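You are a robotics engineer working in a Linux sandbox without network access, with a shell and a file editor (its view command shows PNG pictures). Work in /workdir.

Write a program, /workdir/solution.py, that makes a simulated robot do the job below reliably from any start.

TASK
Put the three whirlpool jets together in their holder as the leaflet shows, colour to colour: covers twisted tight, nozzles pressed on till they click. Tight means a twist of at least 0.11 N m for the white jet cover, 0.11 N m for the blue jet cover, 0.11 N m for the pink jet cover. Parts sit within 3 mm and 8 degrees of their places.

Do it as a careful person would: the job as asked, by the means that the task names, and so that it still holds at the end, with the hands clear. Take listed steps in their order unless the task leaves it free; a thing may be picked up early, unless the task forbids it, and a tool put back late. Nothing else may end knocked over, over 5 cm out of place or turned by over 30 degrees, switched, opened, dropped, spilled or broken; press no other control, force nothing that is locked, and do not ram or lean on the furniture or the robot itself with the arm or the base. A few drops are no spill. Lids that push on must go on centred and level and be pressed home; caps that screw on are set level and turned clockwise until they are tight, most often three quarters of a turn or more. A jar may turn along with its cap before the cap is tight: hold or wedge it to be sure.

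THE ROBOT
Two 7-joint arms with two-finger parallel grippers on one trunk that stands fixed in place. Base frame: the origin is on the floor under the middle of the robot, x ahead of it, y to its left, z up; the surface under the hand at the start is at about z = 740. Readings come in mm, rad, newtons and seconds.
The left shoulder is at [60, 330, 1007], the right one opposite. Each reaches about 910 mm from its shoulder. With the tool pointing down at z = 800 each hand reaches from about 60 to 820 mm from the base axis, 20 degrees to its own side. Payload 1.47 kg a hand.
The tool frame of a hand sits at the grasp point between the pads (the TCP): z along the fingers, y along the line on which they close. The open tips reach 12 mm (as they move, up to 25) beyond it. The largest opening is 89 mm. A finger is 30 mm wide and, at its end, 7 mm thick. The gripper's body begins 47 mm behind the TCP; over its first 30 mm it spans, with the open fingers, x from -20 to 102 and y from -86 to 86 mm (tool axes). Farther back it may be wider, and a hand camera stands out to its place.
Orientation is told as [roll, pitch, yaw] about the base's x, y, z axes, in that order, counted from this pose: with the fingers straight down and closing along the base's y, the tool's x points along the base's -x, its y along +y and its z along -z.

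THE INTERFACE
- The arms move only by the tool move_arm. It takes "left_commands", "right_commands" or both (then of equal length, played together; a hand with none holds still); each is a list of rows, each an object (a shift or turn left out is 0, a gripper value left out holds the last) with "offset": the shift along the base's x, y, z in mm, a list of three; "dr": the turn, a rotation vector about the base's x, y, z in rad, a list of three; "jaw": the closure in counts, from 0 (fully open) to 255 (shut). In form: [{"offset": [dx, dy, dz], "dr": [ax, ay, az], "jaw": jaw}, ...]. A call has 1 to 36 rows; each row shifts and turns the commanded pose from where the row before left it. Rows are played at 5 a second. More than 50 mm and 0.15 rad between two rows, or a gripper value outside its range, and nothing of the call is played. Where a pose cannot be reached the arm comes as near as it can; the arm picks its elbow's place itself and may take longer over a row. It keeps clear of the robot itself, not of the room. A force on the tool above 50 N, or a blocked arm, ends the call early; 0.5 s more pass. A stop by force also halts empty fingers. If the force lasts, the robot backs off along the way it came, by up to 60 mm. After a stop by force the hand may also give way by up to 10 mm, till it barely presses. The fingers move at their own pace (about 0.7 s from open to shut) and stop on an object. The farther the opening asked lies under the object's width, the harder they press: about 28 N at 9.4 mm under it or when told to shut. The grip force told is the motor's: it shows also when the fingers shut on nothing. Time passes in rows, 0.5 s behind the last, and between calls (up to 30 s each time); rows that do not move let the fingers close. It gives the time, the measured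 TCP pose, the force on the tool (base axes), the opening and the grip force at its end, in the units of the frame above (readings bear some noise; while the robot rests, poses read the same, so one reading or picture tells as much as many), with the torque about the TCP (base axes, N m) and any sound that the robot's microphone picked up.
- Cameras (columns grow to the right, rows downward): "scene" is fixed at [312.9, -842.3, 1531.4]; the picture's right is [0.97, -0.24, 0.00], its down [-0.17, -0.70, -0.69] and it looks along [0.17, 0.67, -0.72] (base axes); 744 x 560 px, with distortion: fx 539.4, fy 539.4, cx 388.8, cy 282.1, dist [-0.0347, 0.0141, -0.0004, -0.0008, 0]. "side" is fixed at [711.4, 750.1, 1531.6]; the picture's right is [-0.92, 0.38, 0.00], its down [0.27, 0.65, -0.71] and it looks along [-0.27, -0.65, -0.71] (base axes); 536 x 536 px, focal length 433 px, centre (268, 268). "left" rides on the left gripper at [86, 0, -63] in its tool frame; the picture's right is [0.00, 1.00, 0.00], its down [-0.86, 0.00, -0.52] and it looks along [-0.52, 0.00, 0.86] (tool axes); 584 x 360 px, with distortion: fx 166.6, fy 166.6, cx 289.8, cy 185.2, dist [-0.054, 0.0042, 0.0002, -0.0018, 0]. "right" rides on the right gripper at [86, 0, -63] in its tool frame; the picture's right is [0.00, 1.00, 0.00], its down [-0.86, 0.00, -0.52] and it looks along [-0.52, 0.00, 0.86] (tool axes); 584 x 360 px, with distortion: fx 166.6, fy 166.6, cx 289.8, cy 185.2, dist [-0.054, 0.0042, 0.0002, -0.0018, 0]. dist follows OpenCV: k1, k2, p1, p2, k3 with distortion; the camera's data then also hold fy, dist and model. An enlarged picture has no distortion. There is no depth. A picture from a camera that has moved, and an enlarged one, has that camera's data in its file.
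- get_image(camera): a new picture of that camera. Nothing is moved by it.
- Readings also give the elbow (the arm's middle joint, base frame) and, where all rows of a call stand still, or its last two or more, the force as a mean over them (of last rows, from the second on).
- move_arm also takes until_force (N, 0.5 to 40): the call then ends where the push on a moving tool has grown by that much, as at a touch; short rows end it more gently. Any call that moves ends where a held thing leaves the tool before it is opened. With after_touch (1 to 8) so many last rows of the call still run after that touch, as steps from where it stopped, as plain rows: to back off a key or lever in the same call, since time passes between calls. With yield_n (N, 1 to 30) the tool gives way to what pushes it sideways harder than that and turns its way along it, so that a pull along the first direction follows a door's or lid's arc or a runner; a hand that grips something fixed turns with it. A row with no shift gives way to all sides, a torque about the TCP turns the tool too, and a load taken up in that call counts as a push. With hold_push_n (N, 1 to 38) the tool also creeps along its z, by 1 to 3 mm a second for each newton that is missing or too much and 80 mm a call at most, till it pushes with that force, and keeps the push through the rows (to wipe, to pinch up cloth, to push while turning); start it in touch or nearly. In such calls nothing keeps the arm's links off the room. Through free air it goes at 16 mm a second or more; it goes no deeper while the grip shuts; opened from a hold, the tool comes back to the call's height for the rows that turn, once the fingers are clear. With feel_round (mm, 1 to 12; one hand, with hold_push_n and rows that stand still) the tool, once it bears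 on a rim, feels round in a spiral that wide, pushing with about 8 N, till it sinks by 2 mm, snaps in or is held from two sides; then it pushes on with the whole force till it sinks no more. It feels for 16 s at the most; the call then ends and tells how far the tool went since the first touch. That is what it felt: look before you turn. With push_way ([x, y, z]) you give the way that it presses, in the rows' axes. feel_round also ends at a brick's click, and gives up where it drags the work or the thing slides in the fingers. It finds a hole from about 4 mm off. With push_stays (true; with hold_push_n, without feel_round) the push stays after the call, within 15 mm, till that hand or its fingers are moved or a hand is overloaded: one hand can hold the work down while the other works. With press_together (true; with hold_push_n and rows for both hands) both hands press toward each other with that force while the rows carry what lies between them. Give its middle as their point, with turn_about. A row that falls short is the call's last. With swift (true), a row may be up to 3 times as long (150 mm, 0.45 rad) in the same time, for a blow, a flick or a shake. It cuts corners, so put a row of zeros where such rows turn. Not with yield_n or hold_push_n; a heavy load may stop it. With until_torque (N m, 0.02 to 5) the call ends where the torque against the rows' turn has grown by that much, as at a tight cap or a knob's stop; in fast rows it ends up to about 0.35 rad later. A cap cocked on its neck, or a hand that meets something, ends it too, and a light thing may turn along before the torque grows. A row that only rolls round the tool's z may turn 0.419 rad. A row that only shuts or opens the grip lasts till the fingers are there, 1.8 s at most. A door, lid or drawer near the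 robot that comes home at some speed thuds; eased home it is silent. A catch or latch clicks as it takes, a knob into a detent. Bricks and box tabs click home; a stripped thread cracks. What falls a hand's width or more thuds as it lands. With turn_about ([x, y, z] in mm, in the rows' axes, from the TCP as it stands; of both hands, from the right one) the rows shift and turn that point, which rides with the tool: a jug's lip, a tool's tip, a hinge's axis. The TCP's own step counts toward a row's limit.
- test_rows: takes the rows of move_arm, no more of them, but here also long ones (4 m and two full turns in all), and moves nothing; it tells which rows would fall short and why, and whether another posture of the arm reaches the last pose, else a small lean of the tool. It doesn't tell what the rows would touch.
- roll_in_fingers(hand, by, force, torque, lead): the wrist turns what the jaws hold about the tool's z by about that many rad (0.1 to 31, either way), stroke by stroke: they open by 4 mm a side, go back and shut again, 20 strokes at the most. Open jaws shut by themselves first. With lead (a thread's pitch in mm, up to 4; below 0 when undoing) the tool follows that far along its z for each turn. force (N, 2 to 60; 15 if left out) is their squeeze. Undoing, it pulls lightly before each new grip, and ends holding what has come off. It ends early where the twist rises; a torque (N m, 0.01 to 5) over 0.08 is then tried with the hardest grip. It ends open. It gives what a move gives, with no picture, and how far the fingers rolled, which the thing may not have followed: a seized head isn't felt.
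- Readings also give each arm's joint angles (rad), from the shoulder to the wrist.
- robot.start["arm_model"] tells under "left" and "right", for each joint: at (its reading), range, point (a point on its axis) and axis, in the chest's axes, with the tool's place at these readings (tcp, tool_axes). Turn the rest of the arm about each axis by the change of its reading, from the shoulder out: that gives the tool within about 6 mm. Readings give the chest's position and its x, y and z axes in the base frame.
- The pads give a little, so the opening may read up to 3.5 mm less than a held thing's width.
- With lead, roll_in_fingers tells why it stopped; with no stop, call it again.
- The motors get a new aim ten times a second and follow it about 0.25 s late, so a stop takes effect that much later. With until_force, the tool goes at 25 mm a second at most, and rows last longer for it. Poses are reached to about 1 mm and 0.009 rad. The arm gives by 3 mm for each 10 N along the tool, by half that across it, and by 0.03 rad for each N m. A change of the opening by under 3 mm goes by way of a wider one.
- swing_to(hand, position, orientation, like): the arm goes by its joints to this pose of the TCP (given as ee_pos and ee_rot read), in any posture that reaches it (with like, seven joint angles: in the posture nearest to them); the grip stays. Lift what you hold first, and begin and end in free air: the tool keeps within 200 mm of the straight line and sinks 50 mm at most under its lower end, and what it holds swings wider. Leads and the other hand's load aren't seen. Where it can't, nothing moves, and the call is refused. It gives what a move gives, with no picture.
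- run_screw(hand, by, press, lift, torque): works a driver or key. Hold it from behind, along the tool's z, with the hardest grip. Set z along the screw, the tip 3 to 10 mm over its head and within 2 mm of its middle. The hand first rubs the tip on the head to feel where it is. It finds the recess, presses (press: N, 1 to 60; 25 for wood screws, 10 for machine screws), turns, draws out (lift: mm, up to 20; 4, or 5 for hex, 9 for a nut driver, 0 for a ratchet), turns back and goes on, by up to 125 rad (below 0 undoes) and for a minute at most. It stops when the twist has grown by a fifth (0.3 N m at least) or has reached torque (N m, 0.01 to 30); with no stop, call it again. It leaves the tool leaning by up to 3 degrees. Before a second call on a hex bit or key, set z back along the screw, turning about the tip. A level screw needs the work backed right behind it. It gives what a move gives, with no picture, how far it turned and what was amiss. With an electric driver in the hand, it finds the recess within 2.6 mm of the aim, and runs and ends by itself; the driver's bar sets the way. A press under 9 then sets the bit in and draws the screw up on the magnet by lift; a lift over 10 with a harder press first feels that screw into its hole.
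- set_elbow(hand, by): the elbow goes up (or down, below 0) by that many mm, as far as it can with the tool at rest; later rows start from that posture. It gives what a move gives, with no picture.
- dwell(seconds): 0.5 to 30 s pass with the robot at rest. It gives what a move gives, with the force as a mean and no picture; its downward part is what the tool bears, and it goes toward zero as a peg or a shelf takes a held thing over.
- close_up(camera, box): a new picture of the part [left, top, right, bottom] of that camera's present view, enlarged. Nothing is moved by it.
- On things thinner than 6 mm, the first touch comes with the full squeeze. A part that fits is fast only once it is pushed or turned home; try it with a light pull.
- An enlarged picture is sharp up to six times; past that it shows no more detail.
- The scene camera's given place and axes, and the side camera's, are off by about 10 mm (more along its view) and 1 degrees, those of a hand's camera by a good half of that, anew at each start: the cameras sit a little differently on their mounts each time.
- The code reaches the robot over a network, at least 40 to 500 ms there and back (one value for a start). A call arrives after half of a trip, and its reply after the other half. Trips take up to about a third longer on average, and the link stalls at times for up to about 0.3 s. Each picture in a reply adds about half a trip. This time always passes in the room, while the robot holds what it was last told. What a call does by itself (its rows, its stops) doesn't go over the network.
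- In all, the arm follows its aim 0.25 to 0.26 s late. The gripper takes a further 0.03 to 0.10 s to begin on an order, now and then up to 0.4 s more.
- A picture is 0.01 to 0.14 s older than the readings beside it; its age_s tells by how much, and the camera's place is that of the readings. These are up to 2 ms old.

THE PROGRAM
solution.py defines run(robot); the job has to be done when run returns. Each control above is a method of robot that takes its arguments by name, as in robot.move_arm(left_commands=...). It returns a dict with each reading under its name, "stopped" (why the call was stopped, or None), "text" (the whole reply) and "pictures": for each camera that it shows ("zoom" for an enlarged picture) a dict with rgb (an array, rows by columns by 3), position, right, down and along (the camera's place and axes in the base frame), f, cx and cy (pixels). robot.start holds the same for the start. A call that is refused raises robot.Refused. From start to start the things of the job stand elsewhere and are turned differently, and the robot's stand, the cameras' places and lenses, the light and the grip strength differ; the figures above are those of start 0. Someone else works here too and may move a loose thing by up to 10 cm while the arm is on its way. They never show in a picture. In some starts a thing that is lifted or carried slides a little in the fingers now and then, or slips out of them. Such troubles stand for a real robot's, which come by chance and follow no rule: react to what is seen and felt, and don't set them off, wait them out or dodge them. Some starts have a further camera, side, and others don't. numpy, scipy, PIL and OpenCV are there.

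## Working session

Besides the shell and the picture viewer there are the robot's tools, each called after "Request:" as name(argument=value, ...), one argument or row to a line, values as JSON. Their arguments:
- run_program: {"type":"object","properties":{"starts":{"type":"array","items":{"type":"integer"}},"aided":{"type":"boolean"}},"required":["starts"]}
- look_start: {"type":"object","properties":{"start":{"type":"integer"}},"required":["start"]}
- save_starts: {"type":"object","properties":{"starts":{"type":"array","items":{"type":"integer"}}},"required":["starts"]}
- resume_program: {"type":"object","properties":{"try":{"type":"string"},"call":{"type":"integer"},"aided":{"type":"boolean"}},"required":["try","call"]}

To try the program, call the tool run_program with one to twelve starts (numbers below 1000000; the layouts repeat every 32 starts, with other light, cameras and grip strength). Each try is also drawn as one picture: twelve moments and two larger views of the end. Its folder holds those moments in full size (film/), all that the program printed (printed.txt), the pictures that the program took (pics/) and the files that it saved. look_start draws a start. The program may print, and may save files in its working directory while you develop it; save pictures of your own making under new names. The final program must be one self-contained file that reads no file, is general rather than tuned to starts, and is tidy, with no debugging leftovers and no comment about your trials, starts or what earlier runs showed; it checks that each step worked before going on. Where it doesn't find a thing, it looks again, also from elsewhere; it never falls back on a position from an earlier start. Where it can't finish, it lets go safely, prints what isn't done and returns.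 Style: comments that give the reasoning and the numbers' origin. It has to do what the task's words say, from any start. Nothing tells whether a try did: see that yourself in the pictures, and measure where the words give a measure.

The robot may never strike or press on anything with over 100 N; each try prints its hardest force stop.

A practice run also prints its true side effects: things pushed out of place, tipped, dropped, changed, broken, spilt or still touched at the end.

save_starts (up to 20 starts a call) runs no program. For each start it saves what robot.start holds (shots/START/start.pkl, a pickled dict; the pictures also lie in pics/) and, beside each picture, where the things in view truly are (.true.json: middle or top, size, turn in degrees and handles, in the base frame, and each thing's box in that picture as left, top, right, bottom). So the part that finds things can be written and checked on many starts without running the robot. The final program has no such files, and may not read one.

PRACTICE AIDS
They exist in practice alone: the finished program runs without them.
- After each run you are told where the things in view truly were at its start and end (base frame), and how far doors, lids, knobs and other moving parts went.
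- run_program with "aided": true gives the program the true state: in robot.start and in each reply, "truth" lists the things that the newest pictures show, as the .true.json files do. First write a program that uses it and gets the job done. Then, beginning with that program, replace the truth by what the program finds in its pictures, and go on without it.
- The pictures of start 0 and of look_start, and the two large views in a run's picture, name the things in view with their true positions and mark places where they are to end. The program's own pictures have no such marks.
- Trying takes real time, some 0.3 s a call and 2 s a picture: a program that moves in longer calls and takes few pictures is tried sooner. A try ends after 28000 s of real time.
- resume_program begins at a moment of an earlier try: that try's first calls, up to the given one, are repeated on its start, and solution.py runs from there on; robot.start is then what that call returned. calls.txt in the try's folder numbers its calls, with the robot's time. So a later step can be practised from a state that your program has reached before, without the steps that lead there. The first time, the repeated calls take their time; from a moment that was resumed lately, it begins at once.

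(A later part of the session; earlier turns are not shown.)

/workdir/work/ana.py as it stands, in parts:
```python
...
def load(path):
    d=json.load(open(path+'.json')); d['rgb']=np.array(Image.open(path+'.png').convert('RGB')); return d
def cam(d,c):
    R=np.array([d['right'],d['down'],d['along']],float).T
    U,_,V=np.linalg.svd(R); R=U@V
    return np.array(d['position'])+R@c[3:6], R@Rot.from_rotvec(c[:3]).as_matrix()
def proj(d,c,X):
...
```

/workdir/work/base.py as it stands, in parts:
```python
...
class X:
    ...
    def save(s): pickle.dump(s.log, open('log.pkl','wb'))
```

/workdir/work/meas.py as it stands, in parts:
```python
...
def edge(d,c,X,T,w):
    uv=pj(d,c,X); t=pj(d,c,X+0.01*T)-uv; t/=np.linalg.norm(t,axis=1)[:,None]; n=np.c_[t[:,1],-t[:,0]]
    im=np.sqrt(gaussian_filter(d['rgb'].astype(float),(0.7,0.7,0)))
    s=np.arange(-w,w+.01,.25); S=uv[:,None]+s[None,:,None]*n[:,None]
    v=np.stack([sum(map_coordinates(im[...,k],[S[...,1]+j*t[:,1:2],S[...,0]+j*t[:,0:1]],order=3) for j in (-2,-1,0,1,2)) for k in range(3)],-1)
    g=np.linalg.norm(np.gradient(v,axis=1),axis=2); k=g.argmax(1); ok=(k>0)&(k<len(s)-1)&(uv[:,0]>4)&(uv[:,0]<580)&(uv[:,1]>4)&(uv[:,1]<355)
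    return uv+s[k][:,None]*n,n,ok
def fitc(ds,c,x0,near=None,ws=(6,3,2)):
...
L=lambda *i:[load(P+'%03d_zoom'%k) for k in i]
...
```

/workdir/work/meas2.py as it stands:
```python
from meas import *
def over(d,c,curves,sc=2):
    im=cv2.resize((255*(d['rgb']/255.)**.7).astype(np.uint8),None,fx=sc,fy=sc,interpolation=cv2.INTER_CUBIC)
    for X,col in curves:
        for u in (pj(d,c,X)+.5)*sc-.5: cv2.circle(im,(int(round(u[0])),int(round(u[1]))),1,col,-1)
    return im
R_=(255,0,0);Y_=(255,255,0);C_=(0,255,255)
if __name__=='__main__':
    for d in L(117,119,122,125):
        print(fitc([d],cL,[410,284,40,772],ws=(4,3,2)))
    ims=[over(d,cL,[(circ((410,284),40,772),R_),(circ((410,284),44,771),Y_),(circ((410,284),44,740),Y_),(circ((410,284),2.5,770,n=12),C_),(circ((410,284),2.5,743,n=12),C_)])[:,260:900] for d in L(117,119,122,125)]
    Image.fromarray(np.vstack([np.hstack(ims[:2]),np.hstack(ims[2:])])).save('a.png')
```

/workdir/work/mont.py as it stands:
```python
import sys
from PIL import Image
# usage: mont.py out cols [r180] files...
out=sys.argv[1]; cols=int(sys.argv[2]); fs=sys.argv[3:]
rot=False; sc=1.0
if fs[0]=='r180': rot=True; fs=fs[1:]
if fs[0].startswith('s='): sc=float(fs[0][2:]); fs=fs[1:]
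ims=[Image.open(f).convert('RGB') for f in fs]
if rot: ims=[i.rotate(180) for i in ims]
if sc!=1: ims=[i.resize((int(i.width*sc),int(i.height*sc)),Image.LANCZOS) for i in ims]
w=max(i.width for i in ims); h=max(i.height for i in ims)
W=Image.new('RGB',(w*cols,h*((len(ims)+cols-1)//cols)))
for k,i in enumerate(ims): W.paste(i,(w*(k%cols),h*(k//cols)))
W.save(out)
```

View /workdir/work/a.png

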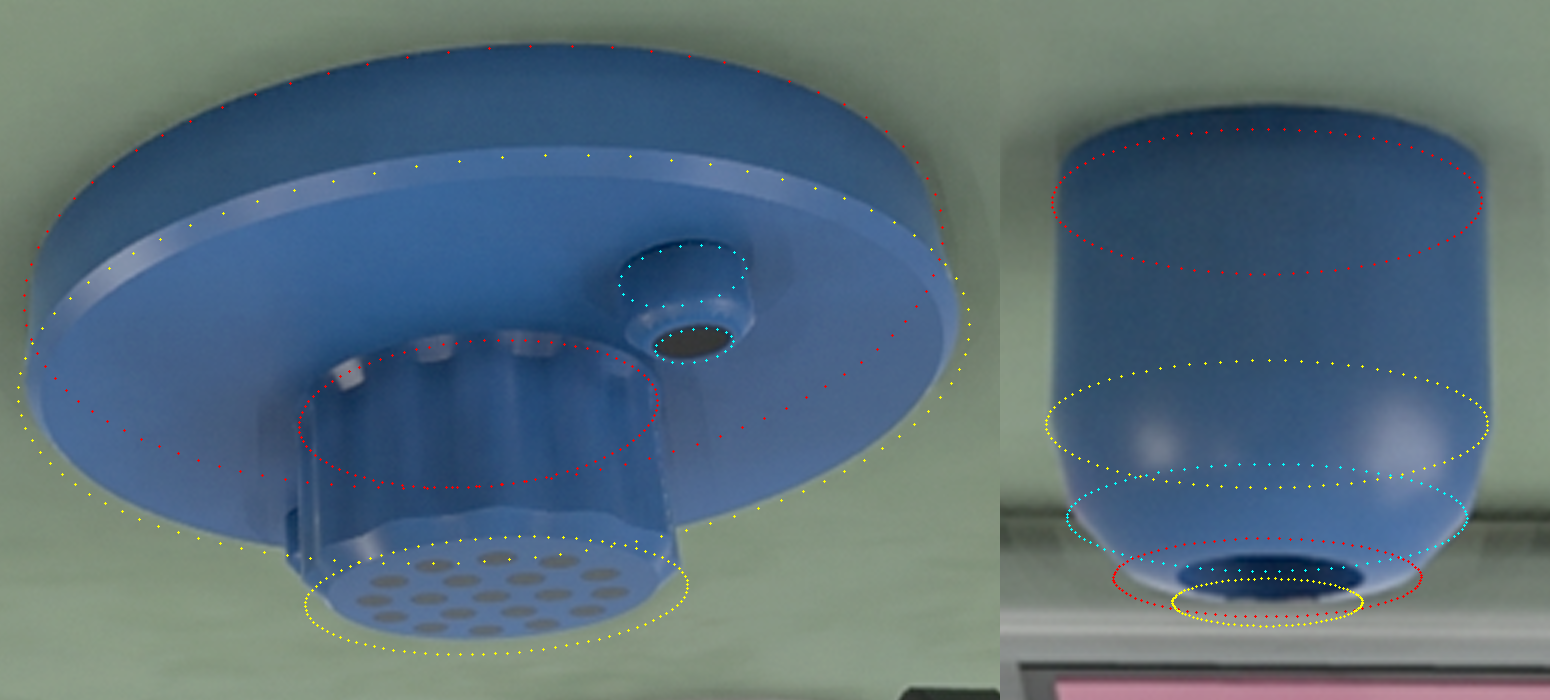

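```bash
cd /workdir; python3 work/mont.py work/a.png 3 shots/{1,2,3,5,6,8,9,10,12,13,14,15}/pics/000_left.png
```

```text
(no output)
```

View /workdir/work/a.png

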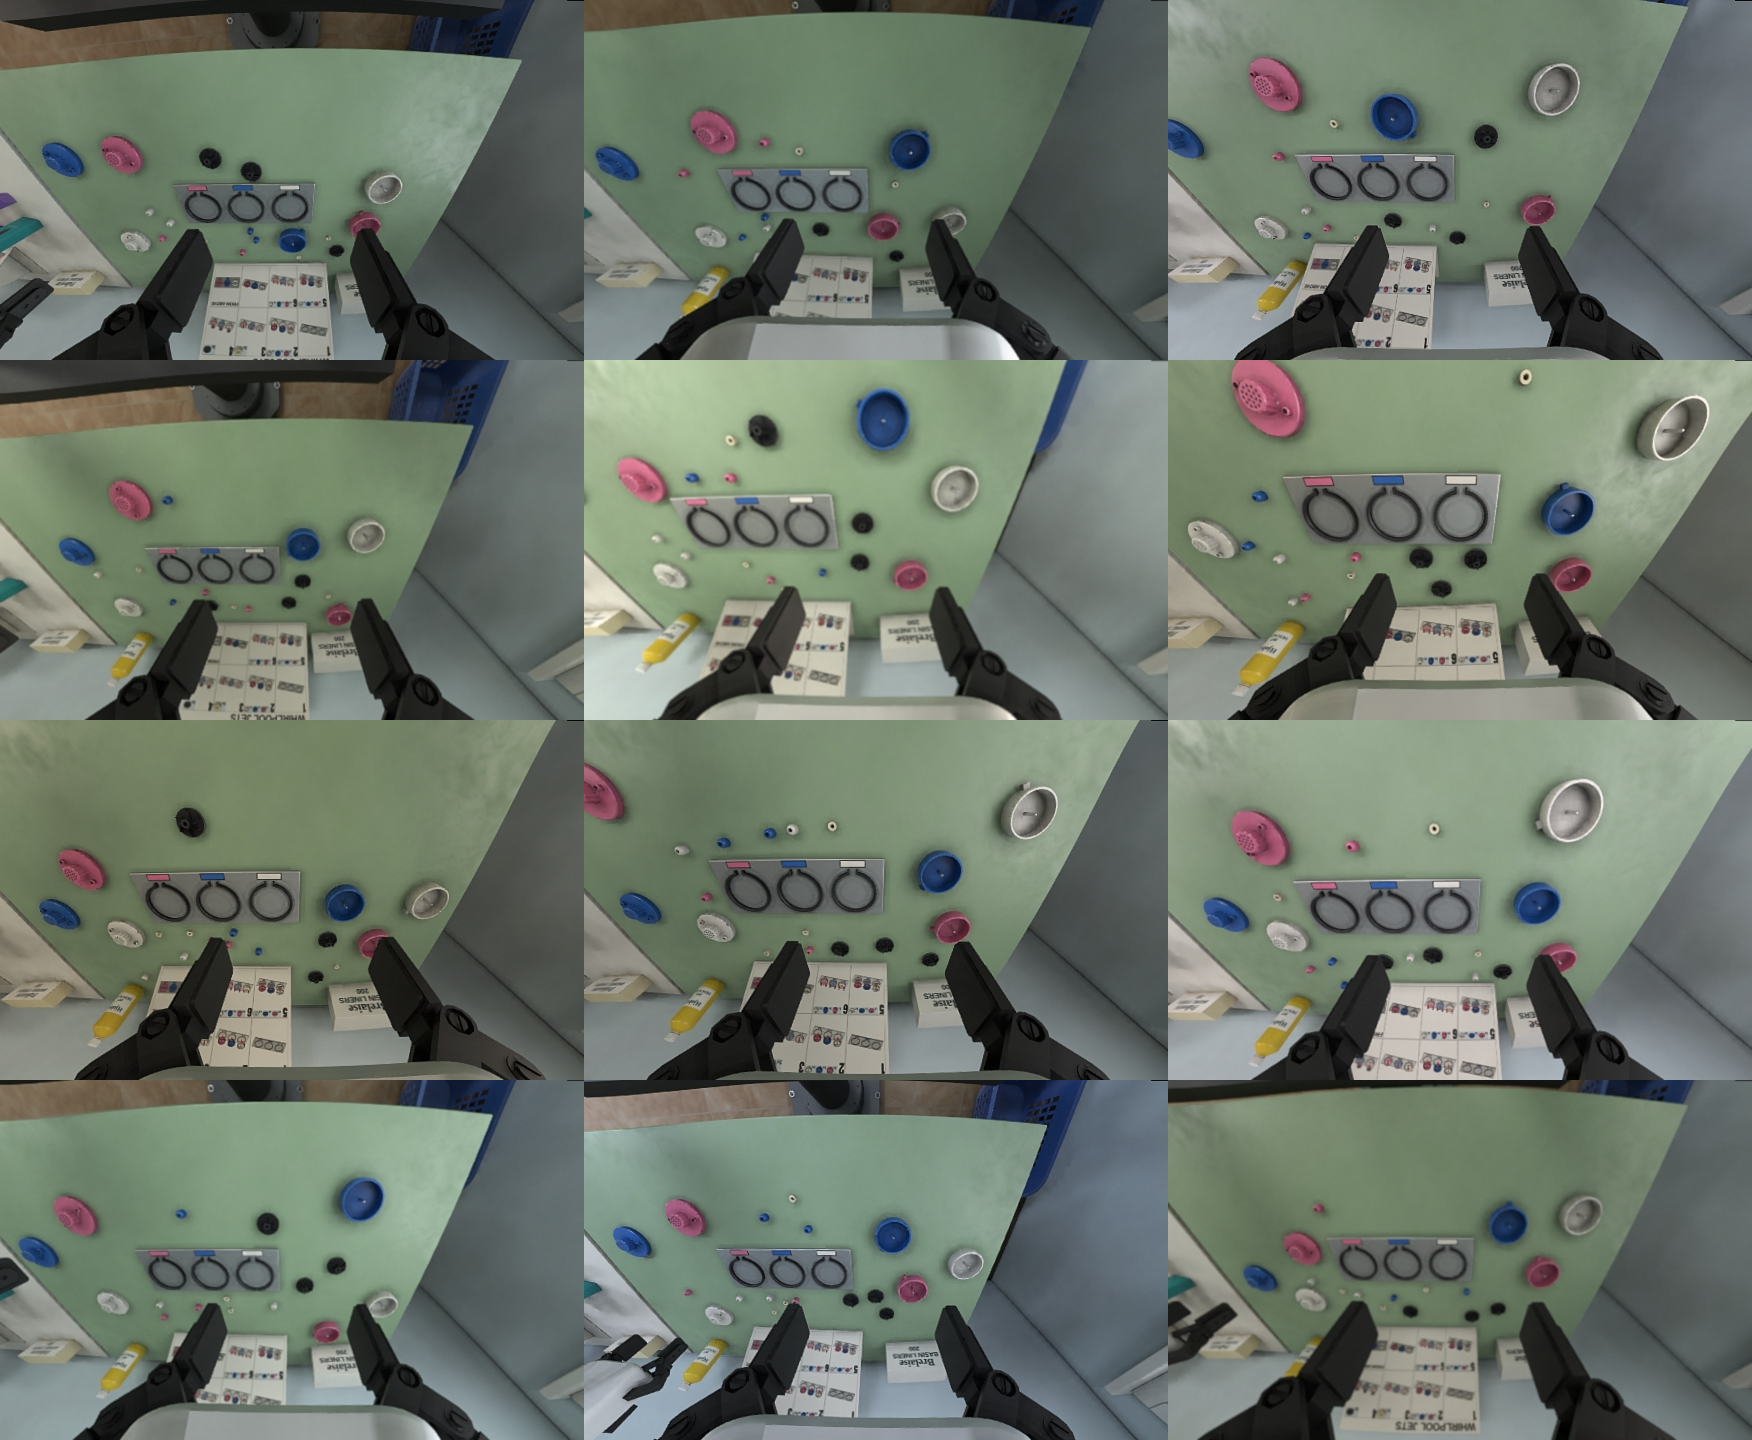

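```bash
cd /workdir/work; cat > t1.py <<'EOF'
from meas2 import *
# holder dimensions from the calibrated left views
d=load('../runs/004_start0/pics/015_left')
def pjd(d,c,X):
    p,R=cam(d,c); q=(X-p)@R; u=q[...,:2]/q[...,2:]; k1,k2,p1,p2,k3=d['dist']; r2=(u**2).sum(-1,keepdims=True); x,y=u[...,:1],u[...,1:]
    v=u*(1+k1*r2+k2*r2*r2)+np.concatenate([2*p1*x*y+p2*(r2+2*x*x),p1*(r2+2*y*y)+2*p2*x*y],-1)
    return v*d['f']+[d['cx']-.5,d['cy']-.5]
g=np.arange(-200,200.01,.3); h=np.arange(-90,80.01,.3); Y,X=np.meshgrid(g,h)
uv=pjd(d,cL,np.dstack([550+X,-35+Y,np.full_like(X,748.5)])).astype(np.float32)
im=cv2.remap(d['rgb'],uv[...,0],uv[...,1],cv2.INTER_CUBIC)
for k in range(0,1334,1):
    if abs((g[k]+5)%10-5)<.15: im[:8 if abs((g[k]+25)%50-25)>.15 else 20,k]=(255,0,0)
for k in range(len(h)):
    if abs((h[k]+5)%10-5)<.15: im[k,:8 if abs((h[k]+25)%50-25)>.15 else 20]=(255,0,0)
ds=L(87,90,94,97,101,104,108,111,114)
print('ring in bottom',fitc(ds,cL,[550.8,75,45,748.5],near=(1.9,4.4),ws=(4,2)))
print('ring out bottom',fitc(ds,cL,[550.8,75,51,748.5],near=(-.8,.8),ws=(4,2)))
print('ring out far',fitc(ds,cL,[550.8,75,51,756.5],near=(1.7,4.6),ws=(4,2)))
print('ring in top near',fitc(ds,cL,[550.8,75,46.5,756.5],near=(-1,1),ws=(4,2)))
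Image.fromarray(im).save('a.png')
EOF
python3 t1.py
```

```text
ring in bottom (array([550.75,  75.16,  44.89, 747.77]), 0.19)
ring out bottom (array([550.82,  75.08,  51.14, 747.94]), 0.19)
ring out far (array([550.82,  75.12,  51.13, 755.52]), 0.19)
ring in top near (array([552.08,  75.42,  46.4 , 754.14]), 0.51)
```

View /workdir/work/a.png

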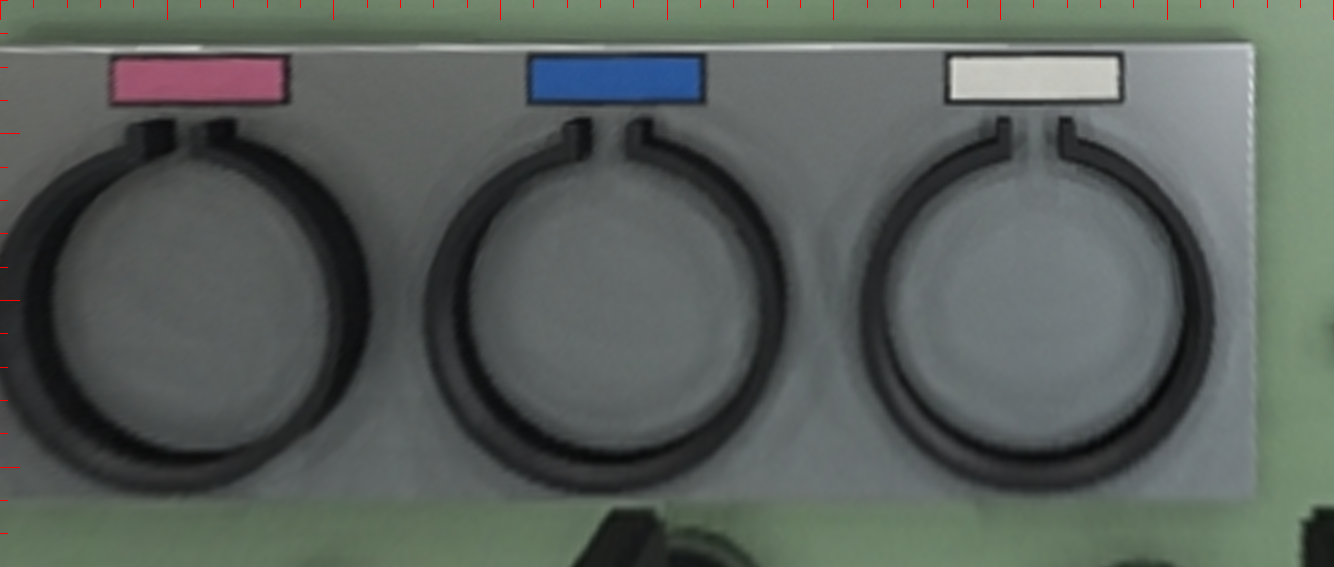

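```bash
mkdir -p /workdir/src; cd /workdir/src; cat > a_head.py <<'EOF'
"""Assemble three whirlpool jets in their holder, in the order of the leaflet.

Lengths are in mm, angles in rad, forces in N, all in the robot's base frame unless said otherwise.
"""
from dataclasses import dataclass, field

import cv2
import numpy as np
from scipy import ndimage
from scipy.optimize import least_squares
from scipy.spatial.transform import Rotation

UP = np.array([0.0, 0.0, 1.0])
TABLE = 740.0


# ----------------------------------------------------------------------------------------------
# Geometry
# ----------------------------------------------------------------------------------------------

def turn(vector):
    return Rotation.from_rotvec(vector).as_matrix()


def about_z(angle):
    return turn([0.0, 0.0, angle])


def rotvec(matrix):
    return Rotation.from_matrix(matrix).as_rotvec()


def wrap(angle, period=2 * np.pi):
    return (angle + period / 2) % period - period / 2


def heading(vector):
    return float(np.arctan2(vector[1], vector[0]))


def level(angle, length=1.0):
    """The horizontal vector of that heading."""
    return length * np.array([np.cos(angle), np.sin(angle), 0.0])


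def at_height(point, z):
    return np.array([point[0], point[1], z], float)


def apart(a, b):
    """Horizontal distance."""
    return float(np.hypot(a[0] - b[0], a[1] - b[1]))


@dataclass
class Pose:
    """A frame: its origin p and its axes as the columns of R."""
    p: np.ndarray
    R: np.ndarray = field(default_factory=lambda: np.eye(3))

    def __matmul__(self, other):
        return Pose(self.p + self.R @ other.p, self.R @ other.R)

    def inverse(self):
        return Pose(-self.R.T @ self.p, self.R.T)

    def apply(self, points):
        return np.asarray(points, float) @ self.R.T + self.p

    def shifted(self, offset):
        return Pose(self.p + offset, self.R)

    @property
    def yaw(self):
        return heading(self.R[:, 0])

    @property
    def tilt(self):
        return float(np.arccos(np.clip(self.R[2, 2], -1, 1)))


EOF
cat > b_shapes.py <<'EOF'
# ----------------------------------------------------------------------------------------------
# The things of the job. Sizes were measured in enlarged pictures from several sides, to about
# 0.3 mm. A part's frame has its origin in the middle of its underside and z along its axis.
# ----------------------------------------------------------------------------------------------

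def arc(radius, z, centre=(0.0, 0.0), start=0.0, span=2 * np.pi, count=60):
    """Edge points as rows of [point, tangent]."""
    a = start + span * (np.arange(count) + 0.5) / count
    return np.column_stack([centre[0] + radius * np.cos(a), centre[1] + radius * np.sin(a),
                            np.full(count, float(z)), -np.sin(a), np.cos(a), np.zeros(count)])


def segment(a, b, count):
    """Edge points along a straight edge, short of its corners."""
    a, b = np.array(a, float), np.array(b, float)
    points = a + np.linspace(0.12, 0.88, count)[:, None] * (b - a)
    return np.hstack([points, np.tile((b - a) / np.linalg.norm(b - a), (count, 1))])


def silhouette(profile, eye, count=90):
    """Edge points on the outline of a convex body of revolution, as seen from eye."""
    cloud = np.vstack([arc(r, z, count=96)[:, :3] for r, z in profile])
    sight = cloud.mean(0) - eye
    sight /= np.linalg.norm(sight)
    across = np.linalg.svd(sight[None])[2][1:]
    flat = (cloud - eye) @ across.T / ((cloud - eye) @ sight)[:, None]
    order = cv2.convexHull((1000 * flat).astype(np.float32), returnPoints=False)[:, 0]
    order = np.append(order, order[0])
    run = np.append(0, np.cumsum(np.linalg.norm(np.diff(flat[order], axis=0), axis=1)))
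    where = (np.arange(count) + 0.5) / count * run[-1]
    k = np.searchsorted(run, where) - 1
    a, b = cloud[order[k]], cloud[order[k + 1]]
    points = a + ((where - run[k]) / (run[k + 1] - run[k]))[:, None] * (b - a)
    return np.hstack([points, (b - a) / np.linalg.norm(b - a, axis=1)[:, None]])


def hidden_by_drum(points, eye, radius, bottom, top):
    """Which points lie behind an upright cylinder round the z axis."""
    hidden = np.zeros(len(points), bool)
    if eye[2] > top:
        for z in np.linspace(bottom, top, 9):
            share = (z - points[:, 2]) / (eye[2] - points[:, 2])
            crossing = points[:, :2] + share[:, None] * (eye[:2] - points[:, :2])
            hidden |= (share > 0) & (np.linalg.norm(crossing, axis=1) < radius)
    return hidden


RING_PITCH = 125.0
RING_INNER, RING_OUTER = 45.0, 51.1
PLATE_TOP, RING_TOP, LABEL_TOP = 7.7, 15.5, 8.3
LABEL_X = -67.3
PLATE_X, PLATE_Y = (-77.0, 60.0), 191.0


def holder_edges(eye):
    """The holder's frame: origin under the middle ring, y along the row, the slots toward -x."""
    edges = []
    for y in (-RING_PITCH, 0.0, RING_PITCH):
        # A colour label is 50 x 12 inside a black border 2 wide.
        for half_x, half_y in ((6.0, 25.0), (8.0, 27.0)):
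            corners = [(LABEL_X + sx * half_x, y + sy * half_y, LABEL_TOP)
                       for sx, sy in ((1, 1), (-1, 1), (-1, -1), (1, -1))]
            for k in range(4):
                edges.append(segment(corners[k - 1], corners[k], 5 if k % 2 else 12))
        # A ring shows its outer foot toward the eye; on its far side, its inner foot and outer top.
        for radius, z, toward in ((RING_OUTER, PLATE_TOP, True), (RING_OUTER, RING_TOP, False),
                                  (RING_INNER, PLATE_TOP, False)):
            ring = arc(radius, z, (0.0, y), -np.pi + 0.35, 2 * np.pi - 0.7, 40)
            outward = np.column_stack([ring[:, 4], -ring[:, 3]])
            facing = np.sum(outward * (eye[:2] - ring[:, :2]), axis=1) > 0
            edges.append(ring[facing == toward])
    return np.vstack(edges)


@dataclass
class Shape:
    name: str
    radius: float
    height: float
    profile: tuple      # (radius, z) of the convex main body
    circles: tuple      # (radius, z) of the sharp circles that show from above

    def edges(self, eye):
        edges = [silhouette(self.profile, eye)]
        edges += [arc(r, z) for r, z in self.circles if eye[2] > z + 0.25 * np.hypot(*eye[:2])]
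        return np.vstack(edges)


HOUSING = Shape('housing', 44.0, 32.0, ((44.0, 1.3), (44.0, 26.7), (43.0, 28.0)), ((40.0, 28.0),))
BUSH = Shape('bush', 8.0, 8.0, ((8.0, 0.0), (8.0, 8.0)), ((8.0, 8.0), (4.25, 8.0)))
IMPELLER = Shape('impeller', 26.0, 25.0, ((26.0, 5.9), (26.0, 6.0)), ((8.0, 24.7), (3.25, 24.7)))
COVER = Shape('cover', 48.3, 32.5, ((48.3, 0.0), (48.3, 11.0), (47.5, 12.5)), ())
NOZZLE = Shape('nozzle', 9.5, 17.5, ((9.5, 0.0), (9.5, 11.0), (8.4, 14.8), (6.0, 17.0), (4.0, 17.5)),
               ((4.0, 17.5),))

RIM_TOP, HOUSING_FLOOR = 28.0, 3.0
LUG_END, LUG_HALF, LUG_TOP = 53.0, 5.8, 11.6
STUD_CIRCLE, STUD_TOP, STUD_DOT = 34.0, 19.7, 3.25
KNOB_RADIUS, COVER_TOP = 19.0, 12.5


def lug_edges(eye):
    """The top of the housing's lug, which points along the housing's x."""
    edges = np.vstack([segment((45, LUG_HALF, LUG_TOP), (LUG_END, LUG_HALF, LUG_TOP), 8),
                       segment((45, -LUG_HALF, LUG_TOP), (LUG_END, -LUG_HALF, LUG_TOP), 8),
                       segment((LUG_END, -LUG_HALF, LUG_TOP), (LUG_END, LUG_HALF, LUG_TOP), 8)])
    return edges[~hidden_by_drum(edges[:, :3], eye, HOUSING.radius + 0.5, LUG_TOP, RIM_TOP)]


def stud_edges(eye):
    """The black dots on the cover's two studs, which lie on the cover's x axis."""
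    edges = np.vstack([arc(STUD_DOT, STUD_TOP, (x, 0.0), count=16) for x in (STUD_CIRCLE, -STUD_CIRCLE)])
    return edges[~hidden_by_drum(edges[:, :3], eye, KNOB_RADIUS + 0.5, STUD_TOP, COVER.height)]


def sieve_edges():
    """The 19 black dots on the cover's knob: one, then rings of 6 and 12."""
    dots = [level(2 * np.pi * k / count, radius) for radius, count in ((0, 1), (6.22, 6), (11.77, 12))
            for k in range(count)]
    return np.vstack([arc(1.7, COVER.height, dot, count=6) for dot in dots])


EOF
cat > c_view.py <<'EOF'
# ----------------------------------------------------------------------------------------------
# Pictures
# ----------------------------------------------------------------------------------------------

class View:
    """One picture and its camera.

    mount is the error of the camera's given pose: a rotation vector and a shift, in its own axes.
    """

    def __init__(self, picture, mount=np.zeros(6)):
        self.rgb = np.ascontiguousarray(picture['rgb'], dtype=np.uint8)
        axes = np.column_stack([picture['right'], picture['down'], picture['along']])
        self.given = Pose(np.array(picture['position'], float), Rotation.from_matrix(axes).as_matrix())
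        self.f = np.array([picture['f'], picture.get('fy', picture['f'])], float)
        # cx and cy count from the picture's corner, array indices from the first pixel's middle.
        self.centre = np.array([picture['cx'], picture['cy']], float) - 0.5
        self.dist = picture.get('dist')
        self.covered = np.zeros(self.rgb.shape[:2], np.uint8)
        self.set_mount(mount)
        # The square root evens out the grain between dark and bright parts.
        self.tone = cv2.GaussianBlur(np.sqrt(self.rgb.astype(np.float32)), (0, 0), 0.8)
        self.slope_u = cv2.Sobel(self.tone, cv2.CV_32F, 1, 0, scale=0.125)
        self.slope_v = cv2.Sobel(self.tone, cv2.CV_32F, 0, 1, scale=0.125)
        self.grain = max(float(np.median(np.linalg.norm(self.slope_u, axis=2))), 0.02)

    def set_mount(self, mount):
        self.camera = self.given @ Pose(np.array(mount[3:6], float), turn(mount[:3]))

    def project(self, points):
        q = (np.asarray(points, float) - self.camera.p) @ self.camera.R
        u = q[..., :2] / np.maximum(q[..., 2:], 1e-3)
        if self.dist is not None:
            k1, k2, p1, p2, k3 = self.dist
            x, y = np.clip(u[..., :1], -4, 4), np.clip(u[..., 1:], -4, 4)
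            r2 = x * x + y * y
            u = u * (1 + r2 * (k1 + r2 * (k2 + r2 * k3))) + np.concatenate(
                [2 * p1 * x * y + p2 * (r2 + 2 * x * x), p1 * (r2 + 2 * y * y) + 2 * p2 * x * y], -1)
        return u * self.f + self.centre

    def on_plane(self, pixel, z):
        """Where the ray through a pixel of an undistorted picture meets the height z."""
        ray = self.camera.R @ np.append((pixel - self.centre) / self.f, 1.0)
        return self.camera.p + ray * (z - self.camera.p[2]) / ray[2]

    def pixel_size(self, point):
        return float((point - self.camera.p) @ self.camera.R[:, 2] / self.f[0])

    def shows(self, pixels, margin=3):
        rows, cols = self.covered.shape
        u, v = pixels[..., 0], pixels[..., 1]
        inside = (u > margin) & (u < cols - 1 - margin) & (v > margin) & (v < rows - 1 - margin)
        return inside & (self.covered[np.clip(v, 0, rows - 1).astype(int), np.clip(u, 0, cols - 1).astype(int)] == 0)

    def cover(self, corners):
        """Leave out what lies behind the convex body with these corners."""
        outline = cv2.convexHull(np.clip(self.project(corners), -5000, 5000).astype(np.int32))
        cv2.fillConvexPoly(self.covered, outline, 1)

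    @staticmethod
    def sample(image, pixels):
        grid = pixels.reshape(len(pixels), -1, 2).astype(np.float32)
        values = cv2.remap(image, grid[..., 0], grid[..., 1], cv2.INTER_LINEAR, borderMode=cv2.BORDER_REPLICATE)
        return values.reshape(pixels.shape[:-1] + image.shape[2:])

    def colours_at(self, points):
        """The colours at these points in space, and which of them the picture shows."""
        pixels = self.project(points)
        return self.sample(self.rgb, pixels).astype(np.float32), self.shows(pixels, 1)

    def contrast(self, pixels, normals):
        """Strength of an edge across the normals; pixels is [edge point, trial, 2]."""
        slope = (self.sample(self.slope_u, pixels) * normals[:, None, :1]
                 + self.sample(self.slope_v, pixels) * normals[:, None, 1:])
        return np.linalg.norm(slope, axis=-1)

    def outline(self, pose, edges):
        """The edge points that the picture shows, with their pixels and normals."""
        pixels = self.project(pose.apply(edges[:, :3]))
        along = self.project(pose.apply(edges[:, :3] + 0.05 * edges[:, 3:])) - pixels
        along /= np.maximum(np.linalg.norm(along, axis=1), 1e-9)[:, None]
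        keep = self.shows(pixels)
        return edges[keep, :3], pixels[keep], along[keep, ::-1] * [1, -1]

    def support(self, pose, edges):
        """Mean edge strength along an outline, from 0 to 1; strong edges don't outvote weak ones."""
        _, pixels, normals = self.outline(pose, edges)
        if len(pixels) == 0:
            return 0.0
        strength = self.contrast(pixels[:, None], normals)
        return float(np.mean(strength / (strength + 6 * self.grain)))

    def best_shift(self, pose, edges, reach):
        """The shift in pixels, by up to reach mm, that lays an outline best on the picture's edges."""
        _, pixels, normals = self.outline(pose, edges)
        if len(pixels) < 8:
            return np.zeros(2)
        pixels, normals = pixels[::1 + len(pixels) // 200], normals[::1 + len(pixels) // 200]
        steps = 1.5 * np.arange(1, min(reach / self.pixel_size(pose.p) / 1.5, 60) + 1)
        steps = np.concatenate([-steps[::-1], [0.0], steps])
        shifts = np.stack(np.meshgrid(steps, steps), -1).reshape(-1, 2)
        strength = self.contrast(pixels[:, None] + shifts, normals)
        return shifts[np.argmax(np.mean(strength / (strength + 6 * self.grain), axis=0))]

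    def match(self, pose, edges, reach, shift=np.zeros(2)):
        """Pair each edge point with the clearest edge within reach pixels across it.

        Gives the points, the pixels found, the normals, and how many points were in view.
        """
        points, pixels, normals = self.outline(pose, edges)
        if len(points) == 0:
            return points, pixels, normals, 0
        pixels = pixels + shift
        steps = np.arange(-reach, reach + 0.1, 0.5)
        strength = self.contrast(pixels[:, None] + steps[None, :, None] * normals[:, None], normals)
        peak = (strength[:, 1:-1] >= strength[:, :-2]) & (strength[:, 1:-1] > strength[:, 2:])
        merit = strength[:, 1:-1] * peak * np.exp(-0.5 * (steps[1:-1] / reach) ** 2)
        row, k = np.arange(len(points)), np.argmax(merit, axis=1) + 1
        before, top, after = strength[row, k - 1], strength[row, k], strength[row, k + 1]
        good = peak[row, k - 1] & (top > 3 * self.grain)
        offset = steps[k] + 0.25 * (before - after) / np.minimum(before - 2 * top + after, -1e-6)
        return points[good], (pixels + offset[:, None] * normals)[good], normals[good], len(points)

    def misfit(self, pose, matches):
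        """Distance in pixels of each matched edge point from its edge."""
        points, pixels, normals, _ = matches
        return np.sum((self.project(pose.apply(points)) - pixels) * normals, axis=1)


def refine(view, pose, edges_from, freedom, reaches=(4.0, 2.5, 2.0)):
    """Fit a pose to the picture's edges. Gives the pose and the share of its outline that fits.

    edges_from(eye) gives the model's edge points as seen from eye, both in the model's frame.
    freedom holds rows of [shift, turn], each one standard deviation of what may be off.
    """
    freedom = np.array(freedom, float)

    def moved(x):
        step = x @ freedom
        return Pose(pose.p + step[:3], turn(step[3:]) @ pose.R)

    x = np.zeros(len(freedom))
    for reach in reaches:
        now = moved(x)
        matches = view.match(now, edges_from(now.inverse().apply(view.camera.p)), reach)
        if len(matches[0]) < 12:
            return now, 0.0
        x = least_squares(lambda v: np.append(view.misfit(moved(v), matches), 0.5 * v), x,
                          loss='cauchy', f_scale=0.25 * reach, max_nfev=12).x
    close = max(1.0, 0.3 / view.pixel_size(pose.p))
    return moved(x), float(np.sum(np.abs(view.misfit(moved(x), matches)) < close) / matches[3])


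def slide_onto_edges(view, pose, edges_from, reach, z):
    """Shift a pose horizontally to where its outline, of mean height z, fits best."""
    shift = view.best_shift(pose, edges_from(pose.inverse().apply(view.camera.p)), reach)
    middle = pose.p + z * UP
    return pose.shifted(view.on_plane(view.project(middle) + shift, middle[2]) - middle)


SLIDE = [[5, 0, 0, 0, 0, 0], [0, 5, 0, 0, 0, 0]]
SPIN = [[0, 0, 0, 0, 0, 0.1]]
RISE = [[0, 0, 3, 0, 0, 0]]
ROCK = [[0, 0, 0, 0.1, 0, 0], [0, 0, 0, 0, 0.1, 0]]


def plan_grid(x_range, y_range, z, cell):
    """Points of a horizontal grid, indexed [x, y]."""
    x, y = np.meshgrid(np.arange(*x_range, cell), np.arange(*y_range, cell), indexing='ij')
    return np.dstack([x, y, np.full(x.shape, float(z))])


def find_holder(view):
    """Search the whole table for three dark rings in a row. Gives the pose and the correlation."""
    cell = 3.0
    grid = plan_grid((100, 1100), (-750, 750), TABLE + 12, cell)
    colours, seen = view.colours_at(grid)
    grey = np.log(colours.max(axis=2) + 10)
    dark = np.clip(cv2.blur(grey, (11, 11)) - grey, -0.5, 0.5) * seen
    local = plan_grid((-201, 202), (-201, 202), 0, cell)
    best = (-1.0, None)
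    for yaw in np.radians(np.arange(-90, 90, 3.0)):
        q = local @ about_z(yaw)
        radius = np.hypot(q[..., 0], q[..., 1] - np.clip(np.round(q[..., 1] / RING_PITCH), -1, 1) * RING_PITCH)
        pattern = cv2.GaussianBlur((np.abs(radius - 48) < 4.5).astype(np.float32), (0, 0), 1.0)
        pattern -= cv2.blur(pattern, (11, 11))
        score = cv2.matchTemplate(dark.astype(np.float32), pattern, cv2.TM_CCORR) / np.sum(pattern ** 2)
        i, j = np.unravel_index(np.argmax(score), score.shape)
        if score[i, j] > best[0]:
            middle = grid[i + len(local) // 2, j + len(local) // 2]
            best = (float(score[i, j]), Pose(at_height(middle, TABLE), about_z(yaw)))
    score, pose = best
    # The rings look the same from both ends; the coloured labels lie on the side of the slots.
    poses = [pose, Pose(pose.p, pose.R @ about_z(np.pi))]
    return max(poses, key=lambda p: np.ptp(np.diff(np.log(label_colours(view, p) + 5)), axis=0).sum()), score


def label_colours(view, holder):
    spots = plan_grid((-3, 3.1), (-15, 15.1), LABEL_TOP, 3.0).reshape(-1, 3)
    return np.array([np.median(view.colours_at(holder.apply(spots + [LABEL_X, y, 0]))[0], axis=0)
                     for y in (-RING_PITCH, 0.0, RING_PITCH)])


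EOF
cd ../work; cat > lib.py <<'EOF'
import glob, json, pickle, sys, time
from PIL import Image
import os
_src=''.join(open(f).read() for f in sorted(glob.glob('/workdir/src/[a-y]_*.py')))
open('/workdir/work/_all.py','w').write(_src)
from _all import *
def load(path):
    d=json.load(open(path+'.json')); d['rgb']=np.array(Image.open(path+'.png').convert('RGB')); return d
def over(view,items,sc=2,gam=.7):
    im=cv2.resize((255*(view.rgb/255.)**gam).astype(np.uint8),None,fx=sc,fy=sc,interpolation=cv2.INTER_CUBIC)
    for pose,e,col in items:
        for u in (view.outline(pose,e)[1]+.5)*sc-.5: cv2.circle(im,(int(round(u[0])),int(round(u[1]))),1 if sc>1 else 0,col,-1)
    return im
def tile(ims,cols,out='/workdir/work/a.png'):
    h=max(i.shape[0] for i in ims); w=max(i.shape[1] for i in ims)
    W=np.zeros((h*((len(ims)+cols-1)//cols),w*cols,3),np.uint8)
    for k,i in enumerate(ims): W[h*(k//cols):h*(k//cols)+i.shape[0],w*(k%cols):w*(k%cols)+i.shape[1]]=i
    Image.fromarray(W).save(out)
EOF
cat > t2.py <<'EOF'
from lib import *
ims=[]
for k in range(16):
    s=pickle.load(open(f'../shots/{k}/start.pkl','rb'))
    o=[]
    for c in ('left','right','scene'):
        v=View(s['pictures'][c]); t=time.time(); p,sc=find_holder(v); o.append((c,np.round(p.p[:2]).tolist(),round(np.degrees(p.yaw)),round(sc,2),round(time.time()-t,1)))
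    print(k,o)
    g=plan_grid((150,1150),(-800,800),740,4)
    a,sa=View(s['pictures']['left']).colours_at(g); b,sb=View(s['pictures']['right']).colours_at(g)
    im=np.where((g[...,1:2]>0),a*sa[...,None],b*sb[...,None]).astype(np.uint8)
    for x in (300,500,700,800,900): im[(x-150)//4,::4]=(255,0,0)
    for y in (-600,0,600): im[::4,(y+800)//4]=(255,0,0)
    ims.append(im[::-1,::-1])
tile(ims,4)
EOF
python3 t2.py
```

```text
0 [('left', [556.0, -45.0], 0, 0.75, 0.4), ('right', [544.0, -51.0], 0, 0.84, 0.4), ('scene', [544.0, -54.0], 0, 1.09, 0.4)]
1 [('left', [607.0, -54.0], 0, 0.76, 0.4), ('right', [598.0, -51.0], 0, 0.8, 0.4), ('scene', [586.0, -30.0], 0, 0.56, 0.4)]
2 [('left', [595.0, -51.0], 0, 0.78, 0.4), ('right', [595.0, -54.0], 0, 0.75, 0.4), ('scene', [607.0, -18.0], 0, 0.83, 0.4)]
3 [('left', [550.0, -6.0], 0, 0.84, 0.4), ('right', [553.0, -3.0], 0, 0.78, 0.4), ('scene', [550.0, -9.0], 0, 1.0, 0.4)]
4 [('left', [550.0, 3.0], 0, 0.77, 0.4), ('right', [544.0, 6.0], 0, 0.8, 0.4), ('scene', [538.0, -42.0], 0, 0.38, 0.4)]
5 [('left', [613.0, 45.0], 0, 0.73, 0.4), ('right', [595.0, 51.0], 0, 0.76, 0.4), ('scene', [619.0, 69.0], 0, 0.99, 0.4)]
6 [('left', [553.0, 51.0], 0, 0.76, 0.4), ('right', [547.0, 54.0], 0, 0.69, 0.4), ('scene', [559.0, 69.0], 0, 0.82, 0.4)]
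7 [('left', [556.0, -96.0], 0, 0.76, 0.4), ('right', [544.0, -108.0], 0, 0.54, 0.3), ('scene', [547.0, -102.0], 0, 0.93, 0.4)]
8 [('left', [544.0, 51.0], 0, 0.79, 0.4), ('right', [547.0, 48.0], 0, 0.89, 0.4), ('scene', [559.0, 57.0], 0, 1.19, 0.4)]
9 [('left', [541.0, 9.0], 0, 0.88, 0.2), ('right', [547.0, 0.0], 0, 0.89, 0.2), ('scene', [556.0, 12.0], 0, 0.99, 0.2)]
10 [('left', [544.0, -99.0], 0, 0.84, 0.3), ('right', [556.0, -111.0], 0, 0.84, 0.3), ('scene', [535.0, -267.0], 3, 0.36, 0.3)]
11 [('left', [553.0, -54.0], 0, 0.74, 0.3), ('right', [541.0, -48.0], 0, 0.91, 0.3), ('scene', [568.0, -84.0], 0, 0.8, 0.3)]
12 [('left', [559.0, 0.0], 0, 0.78, 0.3), ('right', [553.0, -9.0], 0, 0.74, 0.3), ('scene', [550.0, -12.0], 0, 0.83, 0.3)]
13 [('left', [598.0, -45.0], 0, 0.64, 0.3), ('right', [601.0, -48.0], 0, 0.86, 0.3), ('scene', [622.0, -42.0], 0, 0.78, 0.3)]
14 [('left', [598.0, -45.0], 0, 0.76, 0.3), ('right', [601.0, -42.0], 0, 0.8, 0.3), ('scene', [577.0, -60.0], 0, 0.93, 0.3)]
15 [('left', [544.0, 93.0], 0, 0.71, 0.3), ('right', [547.0, 105.0], 0, 0.95, 0.3), ('scene', [565.0, 78.0], 0, 0.92, 0.3)]
```

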